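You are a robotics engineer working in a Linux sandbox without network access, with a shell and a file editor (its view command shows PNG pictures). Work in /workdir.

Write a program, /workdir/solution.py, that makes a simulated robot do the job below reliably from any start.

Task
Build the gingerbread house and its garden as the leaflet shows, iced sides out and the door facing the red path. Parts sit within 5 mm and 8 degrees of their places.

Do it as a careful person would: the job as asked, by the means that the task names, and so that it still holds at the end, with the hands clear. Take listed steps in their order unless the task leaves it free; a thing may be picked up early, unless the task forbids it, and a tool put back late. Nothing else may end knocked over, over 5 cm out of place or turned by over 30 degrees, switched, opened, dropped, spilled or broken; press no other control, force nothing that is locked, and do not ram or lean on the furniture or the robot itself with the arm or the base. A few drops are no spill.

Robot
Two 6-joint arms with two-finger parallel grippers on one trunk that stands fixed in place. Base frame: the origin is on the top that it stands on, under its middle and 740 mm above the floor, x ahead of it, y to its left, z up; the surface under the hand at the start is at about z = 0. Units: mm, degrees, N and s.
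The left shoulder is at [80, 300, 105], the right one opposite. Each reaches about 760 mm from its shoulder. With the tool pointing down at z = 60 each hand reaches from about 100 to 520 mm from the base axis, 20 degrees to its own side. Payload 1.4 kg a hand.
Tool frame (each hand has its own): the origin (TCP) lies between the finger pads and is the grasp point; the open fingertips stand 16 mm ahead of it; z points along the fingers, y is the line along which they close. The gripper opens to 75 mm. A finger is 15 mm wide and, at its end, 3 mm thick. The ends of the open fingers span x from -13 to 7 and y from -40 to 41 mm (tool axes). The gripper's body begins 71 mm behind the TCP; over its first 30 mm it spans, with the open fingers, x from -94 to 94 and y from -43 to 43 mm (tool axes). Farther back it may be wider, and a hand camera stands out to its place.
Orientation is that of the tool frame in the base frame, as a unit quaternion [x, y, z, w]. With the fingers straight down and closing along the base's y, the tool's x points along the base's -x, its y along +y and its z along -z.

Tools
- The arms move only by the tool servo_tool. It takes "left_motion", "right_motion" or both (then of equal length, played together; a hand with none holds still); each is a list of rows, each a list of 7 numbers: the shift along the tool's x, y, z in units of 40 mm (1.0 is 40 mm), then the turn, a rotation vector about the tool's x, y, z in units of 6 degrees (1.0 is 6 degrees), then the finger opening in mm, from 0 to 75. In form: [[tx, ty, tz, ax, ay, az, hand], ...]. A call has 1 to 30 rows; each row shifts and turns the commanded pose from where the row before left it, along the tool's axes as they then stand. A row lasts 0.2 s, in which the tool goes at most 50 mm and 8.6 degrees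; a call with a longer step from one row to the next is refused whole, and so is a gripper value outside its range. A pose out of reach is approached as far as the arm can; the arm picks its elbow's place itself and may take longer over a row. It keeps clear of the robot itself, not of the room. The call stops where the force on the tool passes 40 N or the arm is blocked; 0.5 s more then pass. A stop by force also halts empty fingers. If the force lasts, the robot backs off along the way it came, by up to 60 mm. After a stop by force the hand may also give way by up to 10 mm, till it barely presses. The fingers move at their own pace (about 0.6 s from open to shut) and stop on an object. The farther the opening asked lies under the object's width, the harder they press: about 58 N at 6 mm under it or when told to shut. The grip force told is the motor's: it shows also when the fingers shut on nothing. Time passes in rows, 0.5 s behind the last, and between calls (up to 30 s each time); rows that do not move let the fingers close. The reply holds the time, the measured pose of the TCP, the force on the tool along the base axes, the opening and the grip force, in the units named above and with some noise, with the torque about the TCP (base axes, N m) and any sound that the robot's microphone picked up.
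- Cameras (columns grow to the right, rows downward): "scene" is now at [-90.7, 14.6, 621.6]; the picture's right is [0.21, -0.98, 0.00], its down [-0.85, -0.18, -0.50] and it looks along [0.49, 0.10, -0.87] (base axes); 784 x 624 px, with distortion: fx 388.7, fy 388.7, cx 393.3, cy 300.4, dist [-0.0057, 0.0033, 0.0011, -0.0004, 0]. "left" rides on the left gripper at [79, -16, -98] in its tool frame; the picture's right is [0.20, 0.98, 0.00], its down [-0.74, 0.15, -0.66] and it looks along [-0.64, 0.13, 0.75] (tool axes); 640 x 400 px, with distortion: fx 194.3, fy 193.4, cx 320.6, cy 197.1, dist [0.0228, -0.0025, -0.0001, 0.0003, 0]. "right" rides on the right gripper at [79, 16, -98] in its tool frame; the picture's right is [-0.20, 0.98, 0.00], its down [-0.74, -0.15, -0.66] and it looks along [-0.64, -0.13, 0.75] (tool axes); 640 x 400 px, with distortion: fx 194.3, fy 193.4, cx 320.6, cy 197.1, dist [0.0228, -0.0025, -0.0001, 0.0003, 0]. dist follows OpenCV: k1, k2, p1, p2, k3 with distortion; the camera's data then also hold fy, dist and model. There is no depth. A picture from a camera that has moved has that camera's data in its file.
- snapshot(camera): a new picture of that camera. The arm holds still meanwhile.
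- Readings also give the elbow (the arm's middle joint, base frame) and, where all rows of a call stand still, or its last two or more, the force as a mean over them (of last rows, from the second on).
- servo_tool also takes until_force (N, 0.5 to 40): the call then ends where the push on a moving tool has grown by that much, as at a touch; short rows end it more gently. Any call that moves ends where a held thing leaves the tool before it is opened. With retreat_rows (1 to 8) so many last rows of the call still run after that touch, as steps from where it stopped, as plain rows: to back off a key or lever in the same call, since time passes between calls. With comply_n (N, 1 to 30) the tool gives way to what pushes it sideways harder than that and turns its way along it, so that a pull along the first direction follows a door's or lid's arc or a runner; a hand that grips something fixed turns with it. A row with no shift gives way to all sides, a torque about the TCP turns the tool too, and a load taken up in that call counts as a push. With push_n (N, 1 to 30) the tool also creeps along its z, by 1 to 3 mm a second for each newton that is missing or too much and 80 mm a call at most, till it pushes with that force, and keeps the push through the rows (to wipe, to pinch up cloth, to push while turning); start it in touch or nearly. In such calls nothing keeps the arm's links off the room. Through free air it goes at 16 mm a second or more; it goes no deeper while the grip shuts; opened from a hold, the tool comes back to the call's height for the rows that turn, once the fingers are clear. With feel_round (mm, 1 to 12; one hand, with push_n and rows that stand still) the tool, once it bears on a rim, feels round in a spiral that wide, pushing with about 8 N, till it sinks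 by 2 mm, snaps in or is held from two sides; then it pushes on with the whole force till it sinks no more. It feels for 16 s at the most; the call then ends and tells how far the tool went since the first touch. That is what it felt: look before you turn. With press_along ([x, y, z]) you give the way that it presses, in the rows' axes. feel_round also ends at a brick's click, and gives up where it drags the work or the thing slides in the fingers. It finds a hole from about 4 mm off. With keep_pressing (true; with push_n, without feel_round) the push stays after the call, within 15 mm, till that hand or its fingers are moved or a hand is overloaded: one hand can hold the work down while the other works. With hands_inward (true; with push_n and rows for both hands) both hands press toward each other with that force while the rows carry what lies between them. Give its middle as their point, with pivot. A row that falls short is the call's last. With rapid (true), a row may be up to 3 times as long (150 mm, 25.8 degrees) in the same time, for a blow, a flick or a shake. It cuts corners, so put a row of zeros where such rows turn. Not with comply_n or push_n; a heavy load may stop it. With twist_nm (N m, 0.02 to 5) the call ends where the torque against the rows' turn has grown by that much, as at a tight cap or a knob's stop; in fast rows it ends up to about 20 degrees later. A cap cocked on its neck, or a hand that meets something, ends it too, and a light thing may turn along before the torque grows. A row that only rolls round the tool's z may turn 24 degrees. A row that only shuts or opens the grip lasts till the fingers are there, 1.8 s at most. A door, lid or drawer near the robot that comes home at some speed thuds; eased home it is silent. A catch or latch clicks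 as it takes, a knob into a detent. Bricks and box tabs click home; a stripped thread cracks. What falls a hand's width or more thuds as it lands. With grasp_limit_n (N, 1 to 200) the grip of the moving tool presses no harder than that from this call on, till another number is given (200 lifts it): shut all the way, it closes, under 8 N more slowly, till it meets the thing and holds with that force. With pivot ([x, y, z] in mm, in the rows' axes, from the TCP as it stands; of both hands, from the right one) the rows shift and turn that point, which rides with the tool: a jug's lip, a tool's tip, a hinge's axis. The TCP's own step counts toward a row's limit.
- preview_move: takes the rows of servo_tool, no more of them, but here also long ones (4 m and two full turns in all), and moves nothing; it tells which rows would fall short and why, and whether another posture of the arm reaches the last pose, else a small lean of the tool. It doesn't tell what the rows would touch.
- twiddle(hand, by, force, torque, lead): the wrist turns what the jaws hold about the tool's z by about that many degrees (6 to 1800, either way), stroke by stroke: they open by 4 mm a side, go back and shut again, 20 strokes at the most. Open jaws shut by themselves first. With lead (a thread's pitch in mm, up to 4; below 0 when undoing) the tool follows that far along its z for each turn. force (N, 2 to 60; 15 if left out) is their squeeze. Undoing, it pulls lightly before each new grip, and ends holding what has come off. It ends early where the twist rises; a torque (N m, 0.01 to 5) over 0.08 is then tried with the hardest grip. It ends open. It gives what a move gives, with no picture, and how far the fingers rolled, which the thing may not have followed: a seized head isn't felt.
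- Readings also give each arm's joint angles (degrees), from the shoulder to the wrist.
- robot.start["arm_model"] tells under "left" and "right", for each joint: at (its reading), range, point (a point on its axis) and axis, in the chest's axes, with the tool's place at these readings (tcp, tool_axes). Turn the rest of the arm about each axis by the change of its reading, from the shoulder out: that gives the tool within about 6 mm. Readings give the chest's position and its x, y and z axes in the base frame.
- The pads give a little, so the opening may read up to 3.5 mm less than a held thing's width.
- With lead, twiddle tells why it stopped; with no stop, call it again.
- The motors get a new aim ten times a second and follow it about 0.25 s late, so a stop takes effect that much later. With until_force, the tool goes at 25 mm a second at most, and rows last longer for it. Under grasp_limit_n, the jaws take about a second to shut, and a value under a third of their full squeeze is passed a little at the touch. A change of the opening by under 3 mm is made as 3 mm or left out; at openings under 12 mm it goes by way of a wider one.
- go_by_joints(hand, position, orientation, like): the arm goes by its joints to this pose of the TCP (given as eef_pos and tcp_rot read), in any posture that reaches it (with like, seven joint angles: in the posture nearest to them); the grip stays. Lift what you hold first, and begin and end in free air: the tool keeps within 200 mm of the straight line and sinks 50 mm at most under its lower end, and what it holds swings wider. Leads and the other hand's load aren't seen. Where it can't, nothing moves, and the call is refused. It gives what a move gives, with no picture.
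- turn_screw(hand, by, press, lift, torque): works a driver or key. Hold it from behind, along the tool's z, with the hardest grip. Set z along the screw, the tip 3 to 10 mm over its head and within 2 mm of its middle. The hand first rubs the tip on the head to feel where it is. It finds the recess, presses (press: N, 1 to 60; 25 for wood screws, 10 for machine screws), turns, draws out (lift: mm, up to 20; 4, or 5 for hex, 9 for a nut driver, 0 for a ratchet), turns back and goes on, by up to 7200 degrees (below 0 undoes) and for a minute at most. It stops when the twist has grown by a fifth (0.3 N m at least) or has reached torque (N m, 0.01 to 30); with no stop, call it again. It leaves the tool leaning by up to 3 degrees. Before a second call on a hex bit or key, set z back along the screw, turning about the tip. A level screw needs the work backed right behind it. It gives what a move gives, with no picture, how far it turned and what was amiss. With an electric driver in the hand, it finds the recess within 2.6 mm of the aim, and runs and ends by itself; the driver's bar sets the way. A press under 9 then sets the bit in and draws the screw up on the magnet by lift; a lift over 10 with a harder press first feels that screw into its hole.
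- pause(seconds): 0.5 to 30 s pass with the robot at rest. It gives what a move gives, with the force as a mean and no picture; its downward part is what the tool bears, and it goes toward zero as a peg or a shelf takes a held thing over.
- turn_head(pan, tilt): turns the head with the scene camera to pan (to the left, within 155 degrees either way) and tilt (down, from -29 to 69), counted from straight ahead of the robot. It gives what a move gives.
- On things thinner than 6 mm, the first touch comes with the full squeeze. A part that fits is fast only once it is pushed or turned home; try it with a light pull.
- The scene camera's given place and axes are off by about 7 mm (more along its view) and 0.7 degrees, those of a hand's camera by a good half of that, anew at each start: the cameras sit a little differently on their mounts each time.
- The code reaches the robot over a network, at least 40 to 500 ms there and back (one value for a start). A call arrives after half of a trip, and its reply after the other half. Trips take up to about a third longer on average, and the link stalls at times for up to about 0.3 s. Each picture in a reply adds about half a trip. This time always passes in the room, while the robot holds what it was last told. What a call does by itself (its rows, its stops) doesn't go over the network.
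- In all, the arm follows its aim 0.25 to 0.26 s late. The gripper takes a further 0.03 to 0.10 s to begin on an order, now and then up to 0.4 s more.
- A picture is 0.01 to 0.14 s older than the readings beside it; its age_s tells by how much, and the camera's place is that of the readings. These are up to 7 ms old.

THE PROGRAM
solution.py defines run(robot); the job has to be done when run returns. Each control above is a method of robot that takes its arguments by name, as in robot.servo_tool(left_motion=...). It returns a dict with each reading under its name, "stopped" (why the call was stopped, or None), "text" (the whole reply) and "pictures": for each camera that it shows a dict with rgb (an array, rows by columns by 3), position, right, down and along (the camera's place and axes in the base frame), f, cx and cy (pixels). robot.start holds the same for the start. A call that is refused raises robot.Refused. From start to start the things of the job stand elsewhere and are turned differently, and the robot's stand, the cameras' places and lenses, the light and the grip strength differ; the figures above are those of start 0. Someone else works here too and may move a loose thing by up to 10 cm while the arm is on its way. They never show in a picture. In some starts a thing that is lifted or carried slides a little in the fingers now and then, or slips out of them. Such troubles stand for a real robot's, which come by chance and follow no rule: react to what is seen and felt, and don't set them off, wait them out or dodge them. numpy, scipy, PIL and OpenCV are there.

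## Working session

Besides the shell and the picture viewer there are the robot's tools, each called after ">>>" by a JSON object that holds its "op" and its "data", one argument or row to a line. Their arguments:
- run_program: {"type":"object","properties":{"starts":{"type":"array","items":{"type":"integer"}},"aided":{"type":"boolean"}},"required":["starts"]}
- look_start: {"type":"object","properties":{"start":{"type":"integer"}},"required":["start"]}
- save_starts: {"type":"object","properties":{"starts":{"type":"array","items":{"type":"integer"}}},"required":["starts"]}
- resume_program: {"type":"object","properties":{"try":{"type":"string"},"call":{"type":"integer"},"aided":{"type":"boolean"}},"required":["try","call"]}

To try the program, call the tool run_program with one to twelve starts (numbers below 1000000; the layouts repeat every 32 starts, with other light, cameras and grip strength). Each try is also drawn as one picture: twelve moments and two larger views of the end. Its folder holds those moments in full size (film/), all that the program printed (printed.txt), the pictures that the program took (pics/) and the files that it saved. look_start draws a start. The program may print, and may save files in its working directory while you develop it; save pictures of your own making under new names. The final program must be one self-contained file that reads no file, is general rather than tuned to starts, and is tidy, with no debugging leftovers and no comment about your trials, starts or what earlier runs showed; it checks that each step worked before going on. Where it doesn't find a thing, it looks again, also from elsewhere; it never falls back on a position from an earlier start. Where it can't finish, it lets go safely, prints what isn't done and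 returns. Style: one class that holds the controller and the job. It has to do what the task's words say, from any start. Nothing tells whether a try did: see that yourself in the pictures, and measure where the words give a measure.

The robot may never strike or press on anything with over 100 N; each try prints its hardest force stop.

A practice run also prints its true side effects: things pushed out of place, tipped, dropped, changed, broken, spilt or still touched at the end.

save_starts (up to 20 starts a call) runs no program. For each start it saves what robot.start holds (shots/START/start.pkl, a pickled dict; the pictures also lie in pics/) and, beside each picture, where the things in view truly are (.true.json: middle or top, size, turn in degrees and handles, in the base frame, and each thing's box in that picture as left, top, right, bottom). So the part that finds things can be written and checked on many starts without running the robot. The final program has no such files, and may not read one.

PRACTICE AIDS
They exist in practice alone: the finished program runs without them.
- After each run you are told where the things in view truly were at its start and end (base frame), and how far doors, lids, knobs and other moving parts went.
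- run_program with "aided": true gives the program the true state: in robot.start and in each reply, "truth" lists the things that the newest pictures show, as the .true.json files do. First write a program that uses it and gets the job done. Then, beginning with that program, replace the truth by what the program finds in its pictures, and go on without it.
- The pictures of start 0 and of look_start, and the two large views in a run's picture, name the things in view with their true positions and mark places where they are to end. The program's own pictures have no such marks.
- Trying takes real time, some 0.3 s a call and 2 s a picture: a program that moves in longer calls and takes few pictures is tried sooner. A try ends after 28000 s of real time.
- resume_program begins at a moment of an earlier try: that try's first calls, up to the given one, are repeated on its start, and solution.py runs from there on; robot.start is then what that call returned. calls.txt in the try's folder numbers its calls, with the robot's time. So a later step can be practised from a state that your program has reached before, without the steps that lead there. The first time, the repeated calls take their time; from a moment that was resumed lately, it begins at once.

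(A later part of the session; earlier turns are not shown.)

```bash
cd /workdir/src; ls -la . ../src_019; cat 7_motion.py 8_plan.py
```

```text
.:
total 132
drwxr-xr-x  2 agent agent  4096 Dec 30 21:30 .
drwxr-xr-x 10 agent agent  4096 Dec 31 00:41 ..
-rw-r--r--  1 agent agent 10143 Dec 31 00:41 1_geometry.py
-rw-r--r--  1 agent agent 15801 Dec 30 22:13 2_shapes.py
-rw-r--r--  1 agent agent 12472 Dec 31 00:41 3_vision.py
-rw-r--r--  1 agent agent  8186 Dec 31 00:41 4_parts.py
-rw-r--r--  1 agent agent 14165 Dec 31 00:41 5_filter.py
-rw-r--r--  1 agent agent 13374 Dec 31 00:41 6_find.py
-rw-r--r--  1 agent agent 11451 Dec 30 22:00 7_motion.py
-rw-r--r--  1 agent agent  8176 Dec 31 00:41 8_plan.py
-rw-r--r--  1 agent agent 19721 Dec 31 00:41 9_job.py

../src_019:
total 128
drwxr-xr-x  2 agent agent  4096 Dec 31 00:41 .
drwxr-xr-x 10 agent agent  4096 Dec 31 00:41 ..
-rw-r--r--  1 agent agent  9945 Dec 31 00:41 1_geometry.py
-rw-r--r--  1 agent agent 15801 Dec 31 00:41 2_shapes.py
-rw-r--r--  1 agent agent 12380 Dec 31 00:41 3_vision.py
-rw-r--r--  1 agent agent  7299 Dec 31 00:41 4_parts.py
-rw-r--r--  1 agent agent 14068 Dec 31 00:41 5_filter.py
-rw-r--r--  1 agent agent 13284 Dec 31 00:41 6_find.py
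-rw-r--r--  1 agent agent 11451 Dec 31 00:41 7_motion.py
-rw-r--r--  1 agent agent  8086 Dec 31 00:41 8_plan.py
-rw-r--r--  1 agent agent 16263 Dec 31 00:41 9_job.py
    # ------------------------------------------------------------ moving

    def read(self, reply):
        for hand, arm in self.arms.items():
            self.track_arm(arm, read_joints(hand, reply))
            arm.width = reply[hand + "_gripper_width"]

    def rows(self, arm, path):
        poses = tool_pose(arm.side, np.vstack([arm.command, path]))
        steps = [to_twist(step) / ROW_UNITS for step in inverse(poses[:-1]) @ poses[1:]]
        return {arm.name + "_motion": [[*map(float, step), float(arm.opening)] for step in steps]}

    def permitted(self, arm, path):
        """Whether the robot can follow the path without meeting itself."""
        picks = np.linspace(0, len(path) - 1, min(len(path), 30)).round().astype(int)
        return "would meet" not in self.robot.preview_move(**self.rows(arm, path[picks]))["text"]

    def play(self, arm, path, **options):
        """Commands the joint angles of the path, one row each."""
        arm.parked = False
        for start in range(0, len(path), 30):
            piece = path[start:start + 30]
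            reply = self.robot.servo_tool(**self.rows(arm, piece), **options)
            self.read(reply)
            arm.command = piece[-1]
            stop = reply["stopped"] or ("out of reach" in reply["text"] and "a pose was out of reach")
            if stop:
                arm.command, arm.trust = arm.joints, 0.0
            if arm.held and arm.width < 2.5:
                self.lose(arm)
            if stop:
                raise Trouble(f"the {arm.name} arm stopped: {stop}")

    def shaken(self, path, strengths):
        """The path with a dither that frees the joints from their friction."""
        return path + np.outer(strengths * (-1.0) ** np.arange(len(path)), DITHER)

    def settle(self, arm, path, strengths, free=True):
        """Plays the path, and lets the dither die away at its end so that the arm rests where it is told to be. In
        free air that also shows where the robot takes its command to be, which is otherwise only summed up."""
        rest = np.tile(path[-1], (8, 1))
        self.play(arm, self.shaken(np.vstack([path, rest]), np.r_[np.broadcast_to(strengths, len(path)), np.linspace(1, 0, 8)]))
        if free:
            arm.command = arm.command + (1 - arm.trust) * (arm.joints - arm.command)
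            arm.trust = 0.6

    def glide(self, arm, pose, step=7.0, free=True):
        """Takes the tool along a straight line to the pose."""
        start = self.arm_pose(arm, arm.command)
        twist = to_twist(inverse(start) @ pose)
        count = int(max(length(twist[:3]) / step, length(twist[3:]) / (1.8 * DEGREE))) + 1
        path = np.array([self.aim(arm, start @ from_twist(share * twist)) for share in np.arange(1, count + 1) / count])
        if joint_room(path).min() < 1:
            raise Trouble(f"the {arm.name} arm cannot reach that far")
        self.settle(arm, path, 0.85, free)

    def obstacles(self, *ignored):
        held = [arm.held for arm in self.arms.values()]
        things = self.known() + [part for part in self.parts if part.ghost and not part.found]
        things = [thing for thing in things if not any(thing is other for other in [*ignored, *held])]
        return self.surroundings + [(thing.shape, self.where(thing)) for thing in things]

    def clearance(self, balls, obstacles, robot=np.vstack([POLE_BALLS, BASE_BALLS]), most=45.0, table=True):
        """The least gap, up to a limit, between each set of balls and the table, the obstacles and the robot."""
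        centres, radii = balls[..., :3].reshape(-1, 3), balls[..., 3].ravel()
        gaps = np.minimum(centres[:, 2] - radii, most) if table else np.full(len(radii), most)
        low, high = centres - (radii + most)[:, None], centres + (radii + most)[:, None]
        floor, roof = low.min(0), high.max(0)
        for form, pose in obstacles:
            hull = apply(pose, form.hull)
            if (hull.min(0) < roof).all() and (hull.max(0) > floor).all():
                near = np.flatnonzero(((low < hull.max(0)) & (high > hull.min(0))).all(1))
                gaps[near] = np.minimum(gaps[near], surface_distance(form, apply(inverse(pose), centres[near])) - radii[near])
        for *centre, radius in robot[((robot[:, :3] + robot[:, 3:] > floor) & (robot[:, :3] - robot[:, 3:] < roof)).all(1)]:
            near = np.flatnonzero((low[:, 2] < centre[2] + radius) & (np.abs(centres[:, 1] - centre[1]) < radius + 2 * most))
            gaps[near] = np.minimum(gaps[near], length(centres[near] - centre) - radius - radii[near])
        return gaps.reshape(balls.shape[:-1]).min(-1)

    def self_gap(self, arm, joints, both=True):
        """The room between the hand's bounds and the robot, with or without its other arm, at each posture."""
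        other = self.other(arm)
        robot = [link_balls(other.side, other.joints), carried(tool_pose(other.side, other.joints), HAND_BOUNDS)]
        robot = np.vstack([POLE_BALLS, BASE_BALLS, *robot * both])
        balls = np.concatenate([carried(tool_pose(arm.side, joints), HAND_BOUNDS), link_balls(arm.side, joints)[:, 4:]], 1)
        return np.minimum(self.clearance(balls, [], robot, table=False), fold_gap(arm.side, joints, HAND_BOUNDS))

    def arm_clearance(self, arm, joints, berth=0.0):
        """The room around the arm and what it holds at each of these joint readings; the robot itself is given
        a wider berth if asked."""
        own = self.self_gap(arm, joints) + 14 - berth
        joints = joints + self.joint_error(arm, joints.mean(0))
        balls = hand_balls(arm.side, arm.width if arm.held else max(arm.width, arm.opening))
        if arm.held:
            hull = apply(arm.jaws.pose @ arm.held.pose, arm.held.shape.hull)
            balls = np.vstack([balls, np.c_[hull, np.zeros(len(hull))]])
        tools, folded = from_twist(arm.errors[24:]) @ tool_pose(arm.side, joints), fold_gap(arm.side, joints, balls)
        balls = np.concatenate([carried(tools, balls), link_balls(arm.side, joints)[:, 4:]], 1)
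        other = self.other(arm)
        robot = [POLE_BALLS, BASE_BALLS, link_balls(other.side, other.joints), carried(self.where(other), HAND_BOUNDS)]
        return np.min([self.clearance(balls, self.obstacles(), np.vstack(robot)), 2 * folded, own], 0)

    def leg(self, arm, start, goal, ends, berth):
        """Closely spaced joint readings from start to goal, the room at each, and a cost that grows with tightness.
        Less room will do near the ends of the whole way, given as (tool position, room there)."""
        distance = length((goal - start) * JOINT_REACH)
        path = np.linspace(start, goal, int(distance / 14) + 2)
        gaps, tips = self.arm_clearance(arm, path, berth), tool_pose(arm.side, path)[:, :3, 3]
        needed = np.min([np.minimum(min(0.6 * gap, gap - 2) + 0.04 * length(tips - tip), 14) for tip, gap in ends], 0)
        tightness = np.mean((np.maximum(30 - gaps, 0) / 8) ** 2)
        return Record(path=path, gaps=gaps, cost=30 + distance * (1 + tightness) if (gaps > needed).all() else np.inf)

    def raised(self, arm, joints):
        """Postures with the tool higher up."""
        pose = tool_pose(arm.side, joints)
        lifted = solve_joints(arm.side, shift(0, 0, np.array([25, 55, 90, 140])) @ pose)
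        backed = solve_joints(arm.side, pose @ shift(0, 0, np.array([-35, -80])))
        leaned = joints + [(0, -s, e, p, 0, 0) for s, e, p in ((5, 1, 0), (10, 4, 2), (17, 7, 0), (28, 14, 0))]
        upright = [(joints[0] + pan, *fold, 0, joints[5]) for pan in (-20, 0, 20) for fold in ((-25, 85, 80), (5, 55, 80))]
        return np.vstack([lifted, backed, leaned, upright])

    def route(self, arm, goal, berth):
        """A clear way through joint space: the cheapest chain of legs over raised and random postures."""
        nodes = np.array([arm.command, goal])
        ends = list(zip(tool_pose(arm.side, nodes)[:, :3, 3], self.arm_clearance(arm, nodes, berth)))
        extra, legs = np.vstack([self.raised(arm, joints) for joints in nodes]), {}
        for _ in range(5):
            extra = extra[joint_room(extra) > 2]
            if len(extra):
                nodes = np.vstack([nodes, extra[self.arm_clearance(arm, extra, berth) > min(ends[0][1], ends[1][1], 14) - 1]])
            guesses = cdist(nodes * JOINT_REACH, nodes * JOINT_REACH) + 30
            heights = tool_pose(arm.side, nodes)[:, 2, 3]
            doubts = 0.05 + np.exp(-(heights + heights[:, None]) / 160)
            for trial in range(70):
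                costs = guesses * (1 + trial * doubts)
                for pair, leg in legs.items():
                    costs[pair] = leg.cost
                before, chain = dijkstra(costs, indices=0, return_predecessors=True)[1], [1]
                while chain[0] > 0:
                    chain.insert(0, before[chain[0]])
                if chain[0] < 0:
                    break
                untried = [pair for pair in zip(chain, chain[1:]) if pair not in legs]
                if not untried:
                    return [legs[pair] for pair in zip(chain, chain[1:])]
                for pair in untried:
                    legs[pair] = self.leg(arm, *nodes[list(pair)], ends, berth)
            extra = nodes[self.random.integers(len(nodes), size=30)]
            extra = extra + self.random.normal((0, -6, 2, 0, 0, 0), 10, (30, 6)) * self.random.uniform(0.2, 1.3, (30, 1))
        raise Hemmed(f"no clear way for the {arm.name} arm")

    def paced(self, arm, legs):
        """Rows of joint readings and the room there; slow where there is little room, and toward the end."""
        rows = []
        for leg in legs:
            poses = tool_pose(arm.side, leg.path)
            steps = inverse(poses[:-1]) @ poses[1:]
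            sweeps = Rotation.from_matrix(steps[:, :3, :3]).magnitude() / DEGREE
            gaps = np.minimum(leg.gaps[1:], leg.gaps[:-1])
            times = np.max([length(steps[:, :3, 3]) / np.clip(gaps, 8, 42), sweeps / np.clip(gaps / 4, 2.5, 7.5),
                            np.abs(np.diff(leg.path[:, :3], axis=0)).max(1) / 5], 0)
            if leg is legs[-1]:
                times *= 1 + 2 * np.exp(-np.cumsum(times[::-1])[::-1] / 0.8)
            clock = np.r_[0, np.cumsum(times + 1e-6)]
            ticks = np.linspace(0, clock[-1], int(clock[-1]) + 2)[1:]
            rows += list(np.transpose([np.interp(ticks, clock, column) for column in np.c_[leg.path, leg.gaps].T]))
        return np.array(rows)

    def travel(self, arm, goal, settle=False, beyond=()):
        """Goes to the joint readings by a clear way, with dither where there is little room. The robot has to
        permit that way, and the postures beyond it."""
        for berth in (0, 15, 30):
            rows = self.paced(arm, self.route(arm, goal, berth))
            if self.permitted(arm, np.vstack([rows[:, :6], *beyond])):
                break
        else:
            raise Hemmed(f"the {arm.name} arm would meet the robot")
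        strengths = np.r_[0.6 * (rows[:-1, 6] < 13), 0]
        arm.way_back = np.vstack([rows[-2::-1, :6], arm.command])
        if settle:
            self.settle(arm, rows[:, :6], strengths)
        else:
            self.play(arm, self.shaken(rows[:, :6], strengths))

    def park(self, arm):
        if not arm.parked:
            self.travel(arm, PARK * [arm.side, 1, 1, 1, 1, 1])
            arm.parked = True

    def make_room(self, arm):
        self.park(self.other(arm))

    # ------------------------------------------------------------ choosing grasps and stations

    def at_station(self, place, height=0.0):
        """A part's pose at the station, or that far along the way out of it."""
        offset = place.way * height + place.aside * max(0.0, height - place.depth - 2)
        for seat in place.needs if place.anchor is not None else ():
            moved = apply(seat.part.pose, place.anchor) - apply(seat.pose, place.anchor)
            offset = offset + moved[0] * [1, 1, 0] / len(place.needs)
        return self.where(place.parent) @ shift(*offset) @ place.pose

    def is_ready(self, place):
        return all(seat.part for seat in place.needs)

    def departure(self, part):
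        """The station that a part is at, as it truly stands or lies there."""
        origin, world = part.station or station(None, None), self.where(part)
        axes = world[:3, :3].T @ self.where(origin.parent)[:3, :3]
        level = np.degrees(np.arctan2(world[2, 1], world[2, 0])) if len(part.kind.turns) > 2 else 0
        return station(part, spin("z", level), origin.depth, axes @ origin.way, axes @ origin.aside)

    def withdrawn(self, arm, part, place, tools):
        """Where the open hand comes from and goes to, for these tool poses on the part at the station: with the
        fingertips clear of the part, and tilted between its jaws as far as the joints need it."""
        pose = self.at_station(place)
        way = self.where(place.parent)[:3, :3] @ place.way
        rise = (apply(pose, part.shape.hull) @ way).max() - tools[..., :3, 3] @ way + 28
        options = np.array([shift(*np.multiply.outer(way, rise)) @ tools @ spin("y", tilt) for tilt in (0, 12, -12, 25, -25)])
        rooms = np.minimum(self.room(arm, options), 9)
        return np.take_along_axis(options, rooms.argmax(0)[None, ..., None, None], 0)[0]

    def room(self, arm, tools):
        return joint_room(solve_joints(arm.side, tools) - self.joint_error(arm, JOINT_MIDDLE))

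    def grasp_costs(self, arm, part, place, holds):
        """How awkward each grasp (columns) is with the part in each of its turns (rows) at the station."""
        holds_at = part.kind.turns[:, None] @ np.array([grasp.pose for grasp in holds])
        tools = self.at_station(place) @ holds_at
        usable = (tools[..., 2, 2] < -0.3) & (np.abs(tools[..., 2, 1]) < (0.8 if place.depth else 0.42))
        usable[usable] = self.room(arm, tools[usable]) > LEAST_ROOM
        tools, widths = tools[usable], np.broadcast_to([grasp.width for grasp in holds], usable.shape)[usable]
        stages = np.array([tools, self.at_station(place, place.depth + HOVER) @ holds_at[usable],
                           self.withdrawn(arm, part, place, tools)])
        room = self.room(arm, stages).min(0)
        gaps = np.where(room > LEAST_ROOM, 8.0, LEAST_GAP)
        itself = [] if arm.held is part else [(part.shape, self.at_station(place))]
        for width, (stage, also) in itertools.product(np.unique(widths), zip(stages, (itself, [], []))):
            hand = hand_balls(arm.side, min(width + part.spare, 75))
            hand[:, 3] += 0.03 * length(hand[:, :3] - 16 * UP)
            chosen = (gaps > LEAST_GAP) & (widths == width)
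            if chosen.any():
                joints = solve_joints(arm.side, stage[chosen])
                balls = np.concatenate([carried(stage[chosen], hand), link_balls(arm.side, joints)[:, 7:]], 1)
                gaps[chosen] = np.min([gaps[chosen], (self.self_gap(arm, joints, False) + 2 - part.berth) / 3,
                                       self.clearance(balls, self.obstacles(part) + also, most=8.0)], 0)
        reach = length(tools[:, :2, 3] - [60, 300 * arm.side])
        awkward = 10 / np.maximum(gaps, 1) + 12 * np.maximum(1 - gaps, 0) + 14 / np.maximum(room - 1, 0.1)
        awkward += (reach / 520) ** 4 + 2 * (1 + tools[:, 2, 2])
        costs = np.full(usable.shape, np.inf)
        costs[usable] = np.where(gaps > LEAST_GAP, awkward, np.inf)
        return costs + [grasp.cost for grasp in holds]

    def resting_places(self, part, count, rests):
        """Free places on the table or a tray where the part can be laid down in one of these poses."""
        hull, board = part.shape.hull[::3], self.where(self.board)
        spots = np.c_[self.random.uniform(90, 420, 1500), self.random.uniform(-330, 480, 1500), np.zeros(1500)]
        spots[:, 2] = self.ground(spots)
        rests = np.array(rests)[self.random.integers(len(rests), size=1500)]
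        poses = shift(*spots.T) @ spin("z", self.random.uniform(0, 360, 1500)) @ rests
        points = apply(poses, hull)
        wider = points + 10 * unit((points - spots[:, None]) * [1, 1, 0])
        good = (self.ground(wider) == spots[:, 2:]).all(1) & (spots[:, 2] != board[2, 3])
        good &= spots[:, 1] < self.where(self.trays["rack"])[1, 3] + 130
        poses, points = poses[good], points[good]
        balls = np.concatenate([points, np.zeros(points.shape[:2] + (1,))], -1)
        gaps = self.clearance(balls, self.obstacles(part, *self.tops), table=False)
        chosen = np.flatnonzero(gaps > 14)[:count]
        return [station(None, poses[k], toll=6 + 60 / gaps[k] + 2 * (poses[k, 2, 3] > TRAY_TOP)) for k in chosen]

    def lodgings(self, part, seat):
        """Other empty seats and slots that the part can stand in for a while."""
        forms = LODGINGS.get(part.name, (part.name,))
        seats = [other for other in self.seats + self.slots if other is not seat and other.form in forms
                 and not other.part and self.is_ready(other)]
        turns = FLIPS if len(part.kind.turns) == 1 else FLIPS[:1]
        return [Record(**{**vars(other), "pose": other.pose @ turn, "toll": 9.0})
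                for other in seats for turn in turns]

    def plan(self, part, seat, direct=True):
        """The best next move for the part, with the jaws opened wide unless there is too little room for that."""
        plans = []
        for part.spare in (ROOMY, SNUG):
            plans.append(self.weigh_moves(part, seat, direct))
            if plans[-1].cost < 24:
                break
        best = min(plans, key=lambda plan: plan.cost + 4 * (plan.spare == SNUG))
        if not np.isfinite(best.cost):
            raise Trouble(f"no way to take the {part.name} to its place")
        part.spare = best.spare
        self.attach(part, part.parent, best.turn)
        return best

    def weigh_moves(self, part, seat, direct):
        """The arm, grasp and stations for the next move of the part toward its seat, with as few regrasps as will do.
        The stations come with the cost that is still to go from there."""
        holds, arms = part.kind.grasps, list(self.arms.values())

        def costs_at(place):
            return np.concatenate([self.grasp_costs(arm, part, place, holds) for arm in arms], 1)

        origin = self.departure(part)
        taking = costs_at(origin)
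        taking += self.random.exponential(4 * part.setbacks + 1e-6, taking.shape)
        places, costs = [seat], [costs_at(seat).min(0)]
        if not direct or (taking.min(0) + costs[0]).min() > 17:
            standing = part.name != "roof" and len(part.kind.turns) <= 2
            places += self.lodgings(part, seat) if standing else self.resting_places(part, 50, part.kind.rests)
            costs += [costs_at(place).min(0) for place in places[1:]]
        costs, to_go = np.array(costs), np.r_[0, np.full(len(places) - 1, np.inf)]
        for _ in range(3):
            holding = (costs + to_go[:, None]).min(0)
            to_go[1:] = (costs[1:] + holding).min(1) + [place.toll for place in places[1:]]
        if not direct:
            to_go = np.r_[np.inf, np.minimum(to_go[1:], 99)]
        totals = taking + (costs + to_go[:, None]).min(0)
        turn, choice = np.unravel_index(np.argmin(totals), totals.shape)
        order = np.argsort(np.minimum(costs[:, choice], 1e3) + to_go)[:8]
        return Record(arm=arms[choice // len(holds)], grasp=holds[choice % len(holds)], cost=totals.min(), spare=part.spare,
                      options=[(places[k], to_go[k]) for k in order], turn=origin.pose @ part.kind.turns[turn])
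```

```bash
cd /workdir/src; cat 9_job.py
```

```text
    # ------------------------------------------------------------ handling a part

    def stray(self, part):
        """Notes that a part is not where it belongs, and has to be looked for."""
        self.attach(part, None)
        if part.station:
            part.station.part = None
        part.ghost = part.station is not None
        part.found, part.station, part.slack, part.looks = False, None, ASTRAY, 0

    def lose(self, arm):
        part, arm.held, arm.opening, arm.trust = arm.held, None, 30.0, 0.0
        self.stray(part)
        raise Trouble(f"the {part.name} slipped out of the {arm.name} hand")

    def grip(self, arm, opening):
        arm.opening = opening
        self.play(arm, np.array([arm.command]), grasp_limit_n=GRIP_FORCE)

    def approach(self, arm, part, grasp, place):
        """Brings the open hand onto the part, correcting by pictures."""
        self.make_room(arm)
        arm.opening = min(grasp.width + part.spare, 75)
        for attempt in range(2):
            before, tool = self.middle(part), self.where(part) @ grasp.pose
            lifted = self.at_station(place, place.depth + HOVER) @ grasp.pose
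            beyond = [self.aim(arm, pose) for pose in (tool, lifted)]
            self.travel(arm, self.aim(arm, self.withdrawn(arm, part, place, tool)), settle=True, beyond=beyond)
            if self.look(arm.camera, part) is not False or attempt:
                break
            self.confirm(arm, part) if part.parent else self.inspect(part)
            if length(self.middle(part) - before) > 4:
                raise Trouble(f"the {part.name} has moved")
        for attempt in range(2):
            if not attempt or mismatch(self.where(arm), self.where(part) @ grasp.pose)[0] > 0.9:
                if part.parent is None:
                    self.rest_on_ground(part)
                self.glide(arm, self.where(part) @ grasp.pose, free=False)
            if not attempt:
                self.look(arm.camera, part)

    def pick(self, arm, part, grasp):
        """Takes the part and lifts it clear."""
        place = self.departure(part)
        place.pose = np.eye(4)
        self.approach(arm, part, grasp, place)
        start = self.arm_pose(arm, arm.command)
        back = self.withdrawn(arm, part, place, start)
        free, high = (self.at_station(place, place.depth + h) @ inverse(self.where(part)) @ start for h in (3, HOVER))
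        self.grip(arm, 0.0)
        if not -4.5 < arm.width - grasp.width < 2.5:
            self.grip(arm, min(grasp.width + part.spare, 75))
            self.glide(arm, back)
            part.looks = 0
            raise Trouble(f"the fingers missed the {part.name}")
        self.take(arm, part, grasp)
        if place.aside.any():
            self.glide(arm, free, step=4, free=False)
        self.glide(arm, high, step=4)

    def take(self, arm, part, grasp):
        """Notes that the part is in the jaws, which have centred it."""
        if part.parent:
            self.loosen(part.parent, ON_TABLE)
        if part.station:
            part.station.part, part.station = None, None
        arm.held, arm.span, arm.trust = part, grasp.width, 0.0
        self.attach(part, arm.jaws)
        wobble, at_pads = spread(0, part.kind.wobble), shift(0, 0, -8) @ part.pose
        self.loosen(part, turned(spread((0.25, 1.5, 0.25), (2, 0.4, 2)) + wobble, at_pads))
        part.slack = turned(9 * IN_JAWS + 2 * wobble, at_pads)
        across = part.pose[1, :3]
        slopes = np.c_[np.tile(across, (len(grasp.pinch), 1)), np.cross(grasp.pinch, across)]
        self.constrain(part, arm.jaws, slopes, apply(part.pose, grasp.pinch)[:, 1], 0.08)

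    def tool_for(self, arm, pose):
        """The tool's pose that gives the held part this one."""
        return pose @ inverse(arm.jaws.pose @ arm.held.pose)

    def heights_over(self, part, place):
        """How far each of the part's feet is from the station, along the way out of it."""
        way, feet = self.where(place.parent)[:3, :3] @ place.way, part.kind.feet
        return (apply(self.where(part), feet) - apply(self.at_station(place), feet).mean(0)) @ way

    def choose_station(self, arm, part, options):
        """Takes from the options the best station for the part as it truly sits in the jaws, and renames its axes
        to suit. None if there is no such station."""
        hold = [Record(pose=inverse(arm.jaws.pose @ part.pose), width=arm.width, cost=0)]
        costs = np.array([self.grasp_costs(arm, part, place, hold)[:, 0] + to_go for place, to_go in options])
        if not np.isfinite(costs).any():
            return None
        choice, turn = np.unravel_index(np.argmin(costs), costs.shape)
        part.slack = turned(part.slack, inverse(part.kind.turns[turn]))
        self.attach(part, arm.jaws, inverse(part.kind.turns[turn]))
        return options.pop(choice)[0]

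    def carriers(self, place):
        return [place.parent] + [seat.part for seat in place.needs if place.anchor is not None]

    def watch(self, arm, *others):
        """Updates these things and the held part, which may have slid far in the fingers; also from the other hand
        if that is a witness. Tells what was seen of the first thing."""
        part, sights = arm.held, []
        for viewer in [arm] + [self.other(arm)] * self.other(arm).witness:
            view = self.take_view(viewer.camera)
            sights += [self.observe(view, thing) for thing in others if thing][:1]
            if self.observe(view, part) is False:
                result = self.fit(view, part, 9 * part.slack)
                if result and result.quality > SEEN_WELL + 0.08:
                    self.accept(view, part, result)
        return sights

    def dismiss(self, arm):
        """Takes a witness back the way it came."""
        if arm.witness:
            arm.witness = False
            self.play(arm, arm.way_back)
            arm.parked = True

    def foot(self, part, pose):
        return apply(pose, part.kind.feet.mean(0))[0]

    def dip(self, arm, part, place):
        """The joint degrees and the shift of the part's foot for each mm that it rises out of the station when the
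        shoulder alone turns. Friction then holds the other joints, so this way is exact."""
        twist = joint_twists(arm.side, arm.joints) @ SHOULDER
        speed = twist[:3] + np.cross(twist[3:], self.foot(part, self.where(part)))
        rate = speed @ self.where(place.parent)[:3, :3] @ place.way
        return SHOULDER / rate, speed / rate

    def line_up(self, arm, part, place, nudge, witnessed):
        """Poises the held part over the station, correcting by pictures."""
        way, sights, other = self.where(place.parent)[:3, :3] @ place.way, [], self.other(arm)
        for attempt in range(4):
            if attempt == 1 and witnessed and not other.witness:
                other.witness = self.face(other, part, elevation=10)
            sights += self.watch(arm, *self.carriers(place))
            if attempt == 1 and sights and False in sights and True not in sights:
                before = self.middle(place.parent)
                self.review()
                if length(self.middle(place.parent) - before) > 6:
                    raise Trouble(f"the {place.parent.name} is not where it was")
            lead = self.dip(arm, part, place)[1] if part.kind.tight and place.depth else way
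            goal = shift(*(lead - way) * (POISE + 1)) @ self.at_station(place, place.depth + POISE) @ shift(*nudge, 0)
            miss = self.foot(part, self.where(part)) - self.foot(part, goal)
            if attempt and length((miss - lead * (miss @ way)) @ goal[:3, :3] / part.kind.leeway) < 0.3 + 0.2 * attempt:
                break
            self.glide(arm, self.tool_for(arm, goal))

    def press_home(self, arm, part, place, nudge):
        """Lowers the poised part into the station, unless it is blocked at the mouth; tells whether it is home."""
        def press(height, offset, step):
            self.glide(arm, self.tool_for(arm, self.at_station(place, height) @ shift(*offset, 0)), step, free=False)

        def height():
            return self.heights_over(part, place).max()

        if place.depth and part.kind.tight:
            per_mm = self.dip(arm, part, place)[0]
            lowered = arm.command - per_mm * (self.heights_over(part, place).mean() - place.depth + 3) + SHOULDER * SHOULDER_LAG
            self.play(arm, np.linspace(arm.command, lowered, 6)[1:])
            press(place.depth - 6.5, nudge, 1.8)
            self.loosen(part, part.slack / 16)
            self.watch(arm, place.parent)
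        elif place.depth:
            if place.aside.any():
                press(place.depth + 2, nudge, 3)
            press(place.depth - 8, nudge, 1.8)
        if place.depth and height() > place.depth - 2.2:
            return False
        for _ in range(3):
            press(-1, (0, 0), 2 + place.depth / 20)
            self.watch(arm, place.parent)
            if not place.depth or height() > 4 or self.lean(part, place) < 1.5:
                break
        return height() < (4 if place.depth else 6)

    def insert(self, arm, part, place):
        """Brings the held part home at the station, trying a little to each side where it does not go in."""
        self.make_room(arm)
        hover, home = (self.aim(arm, self.tool_for(arm, self.at_station(place, h))) for h in (place.depth + HOVER, 0))
        self.travel(arm, hover, settle=True, beyond=[home])
        try:
            for attempt, nudge in enumerate(part.kind.nudges if place.depth else NUDGES[:2]):
                self.line_up(arm, part, place, nudge, witnessed=place.depth and (attempt or part.kind.tight))
                if self.press_home(arm, part, place, nudge):
                    return self.dismiss(self.other(arm))
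                if place.parent:
                    self.loosen(place.parent, ON_TABLE / 4)
                self.glide(arm, self.tool_for(arm, self.at_station(place, place.depth + POISE)), 4)
                self.loosen(part, part.slack / 16)
                if attempt % 4 == 3:
                    self.dismiss(self.other(arm))
            raise Trouble(f"the {part.name} does not go in")
        except Trouble:
            self.dismiss(self.other(arm))
            self.glide(arm, self.arm_pose(arm, hover))
            raise

    def lodge(self, part, place):
        """Notes that the part sits at the station, with the play that it has there."""
        at_foot = shift(*-part.kind.feet.mean(0))
        play = spread(0.8, 3.5) if len(part.kind.turns) > 2 else IN_SLOT
        self.reset(part, place.parent, inverse(self.where(place.parent)) @ self.at_station(place), turned(play, at_foot))
        part.station, place.part, part.slack = place, part, turned(LOOSE_IN_SEAT, at_foot)

    def release(self, arm, part, place):
        """Lets go of the part, first with the jaws close enough to keep it from tipping; draws back and checks that
        it stays."""
        back = self.withdrawn(arm, part, place, self.arm_pose(arm, arm.command))
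        if place.parent:
            self.lodge(part, place)
        else:
            self.attach(part, None)
            self.loosen(part, ASTRAY / 2)
            part.station, place.part, part.slack = place, part, ASTRAY
        arm.held, arm.trust, part.looks = None, 0.0, 0
        for opening in (max(arm.span + 4, 12.5), arm.span + part.spare - 1):
            self.grip(arm, min(opening, 75))
        self.glide(arm, back)
        if place.parent:
            self.confirm(arm, part)

    def lean(self, part, place):
        """By how many degrees the part's z axis is off the station's."""
        cosines = part.kind.turns[:, 2, 2] * (self.where(part)[:3, 2] @ self.at_station(place)[:3, 2])
        return np.degrees(np.arccos(min(cosines.max(), 1)))

    def sits_well(self, part, place):
        """Whether the part is estimated to be at the station."""
        pose, target = self.where(part), self.at_station(place)
        offset = cdist(apply(pose, part.kind.feet), apply(target, part.kind.feet)).min(1).max()
        if len(part.kind.turns) > 2:
            return offset < 4.5 and self.lean(part, place) < 12
        return offset < 4.5 and min(mismatch(pose @ turn, target)[1] for turn in part.kind.turns) < 8

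    def confirm(self, arm, part):
        """Checks by pictures, if need be from other sides, that the part stands at its station."""
        sights = []
        for attempt in range(4):
            if attempt and not self.face(arm, part):
                break
            sights.append(self.look(arm.camera, part.parent, part))
            if sights[-1] and self.sits_well(part, part.station):
                return
        if len(sights) - sights.count(None) > 1:
            self.stray(part)
            part.found = sights.count(True) > 1
            raise Trouble(f"the {part.name} does not sit in its place")

    def put_down(self, arm, part, options):
        """Sets the held part down at the best station that works; failing all, anywhere as it is held."""
        for _ in range(7):
            place = self.choose_station(arm, part, options) if options else None
            if place is None:
                held = self.where(part) * [1, 1, 1, 0] + shift(0, 0, 0) * [0, 0, 0, 1]
                rests = [shift(0, 0, -apply(held, part.shape.hull)[:, 2].min()) @ held]
                options = [(place, toll) for rests, toll in ((part.kind.rests, 0), (rests, 50))
                           for place in self.resting_places(part, 30, rests)]
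                continue
            try:
                self.insert(arm, part, place)
            except Trouble as trouble:
                if not arm.held:
                    raise
                self.note_setback(part, trouble)
                self.review()
            else:
                return self.release(arm, part, place)
        raise Trouble(f"cannot put the {part.name} down")

    def move_part(self, part, seat, direct=True):
        """One pick and place that brings the part to its seat, or nearer to it."""
        if part.parent is None:
            self.inspect(part)
            if direct and self.sits_well(part, seat):
                return self.lodge(part, seat)
        origin = part.station or station(None, self.where(part))
        plan = self.plan(part, seat, direct)
        arm = plan.arm
        try:
            self.pick(arm, part, plan.grasp)
        except Trouble as trouble:
            if not arm.held:
                raise
            self.note_setback(part, trouble)
        self.watch(arm)
        self.put_down(arm, part, plan.options + [(origin, 200)])

    def let_go(self, arm):
        """Lowers the held part till it touches something, and leaves it there."""
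        for _ in range(12):
            lowest = apply(self.where(arm.held), arm.held.shape.hull)
            drop = self.clearance(np.c_[lowest, np.zeros(len(lowest))][None], self.obstacles())[0]
            if min(drop, self.arm_clearance(arm, arm.command[None])[0]) < 2:
                break
            with contextlib.suppress(Trouble):
                self.glide(arm, shift(0, 0, -min(drop, 20)) @ self.arm_pose(arm, arm.command))
        part, arm.held = arm.held, None
        if part:
            self.stray(part)
        self.grip(arm, min(arm.width + 14, 75))

    # ------------------------------------------------------------ the job

    def note_setback(self, part, trouble):
        print("Trying again:", trouble)
        part.setbacks += 1
        part.berth += 7 * isinstance(trouble, Hemmed)

    def is_placed(self, part):
        return any(seat.part is part for seat in self.seats)

    def over_board(self, part):
        local = apply(inverse(self.where(self.board)) @ self.where(part), part.shape.hull)
        return part.found and (np.abs(local[:, :2]) < self.board.shape.high[:2] - 5).all(1).any()

    def next_move(self, seat):
        """The move that is due for this seat: clearing the board comes first."""
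        if seat.part:
            return seat.part, seat, True
        spare = [part for part in self.parts if part.name == seat.form and not self.is_placed(part)]
        part = max(spare, key=lambda part: (-part.setbacks // 3, part.parent is self.board or self.over_board(part),
                                            self.middle(part)[1]))
        for other in self.loose_parts():
            if other is not part and other.setbacks < 4 and (self.over_board(other) or not other.found):
                goal = [goal for goal in self.seats if goal.form == other.name][-1]
                return other, station(self.board, goal.pose, goal.depth, goal.way), False
        return part, seat, True

    def fill(self, seat):
        """Works on a seat till its part is in it; a lollipop that leans in its hole is set in anew."""
        retouches = 2 * ("lollipop" in seat.form)
        while seat.tries and self.is_ready(seat):
            if seat.part and not (retouches and self.lean(seat.part, seat) > 4.5):
                break
            retouches, seat.tries = retouches - bool(seat.part), seat.tries - 1
            self.review()
            part, goal, direct = self.next_move(seat)
            try:
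                for other in seat.needs if part.setbacks else ():
                    self.confirm(self.nearer_arm(self.middle(other.part)), other.part)
                if part.found:
                    self.move_part(part, goal, direct)
                else:
                    self.search([part])
            except Trouble as trouble:
                self.note_setback(part, trouble)
                self.empty_hands()
                if part.setbacks > 8:
                    seat.tries = 0

    def empty_hands(self):
        for arm in self.arms.values():
            if arm.held:
                self.let_go(arm)

    def check_house(self):
        """Looks the work over from all round; a part that is not in its seat any more goes back on the list."""
        doubtful = [seat.part for seat in self.seats if seat.part]
        while doubtful:
            part = doubtful.pop()
            arm = self.nearer_arm(self.middle(part))
            try:
                if self.face(arm, part, 160):
                    view = self.take_view(arm.camera)
                    self.observe(view, self.board)
                    doubtful = [other for other in doubtful if not (self.observe(view, other) and self.sits_well(other, other.station))]
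                    self.confirm(arm, part)
            except Trouble as trouble:
                self.note_setback(part, trouble)

    def build(self):
        self.survey()
        for _ in range(3):
            for seat in self.seats:
                seat.tries = 14
            while due := [seat for seat in self.seats if not seat.part and seat.tries and self.is_ready(seat)]:
                self.fill(due[0])
            self.check_house()
            if all(seat.part for seat in self.seats):
                break
            for part in self.parts:
                part.setbacks, part.berth = min(part.setbacks, 2), 0.0

    def run(self):
        """Does the job; whatever comes of it, ends with the hands empty and out of the way."""
        steps = [self.build, self.empty_hands] + [functools.partial(self.park, arm) for arm in self.arms.values()]
        for step in steps:
            try:
                step()
            except (Trouble, self.robot.Refused) as trouble:
                print("Giving up:", trouble)
        missing = [seat.name for seat in self.seats if not seat.part]
        print("Not in place: " + ", ".join(missing) if missing else "The house and its garden are built.")


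def run(robot):
    Builder(robot).run()
```

```bash
cd /workdir/logs; for d in 302227*; do tail -n1 $d/log.txt; done; du -sh .; df -h /workdir | tail -1; free -m; ls ../runs
```

```text
2298 t4668 END real 6244 cpu 511
1081 t1929 END real 2247 cpu 185
1156 t2773 END real 3026 cpu 215
739 t1404 END real 1559 cpu 174
1879 t3551 END real 4315 cpu 378
1393 t3358 END real 4147 cpu 284
5.0G	.
/dev/vda        252G  9.1G   73G  12% /
               total        used        free      shared  buff/cache   available
Mem:            3984         380        2996          13         863        3604
Swap:              0           0           0
002_start1
003_start0
004_start0
005_start0
006_start2
007_start2
008_start2
009_start2
010_start2
011_start2
012_start2
013_start4
014_start4
015_start0
015_start1
015_start3
015_start4
016_start4
017_start0
017_start2
017_start4
017_start7
018_start2
019_start33
019_start35
019_start37
019_start38
019_start41
019_start45
020_start33
020_start38
```

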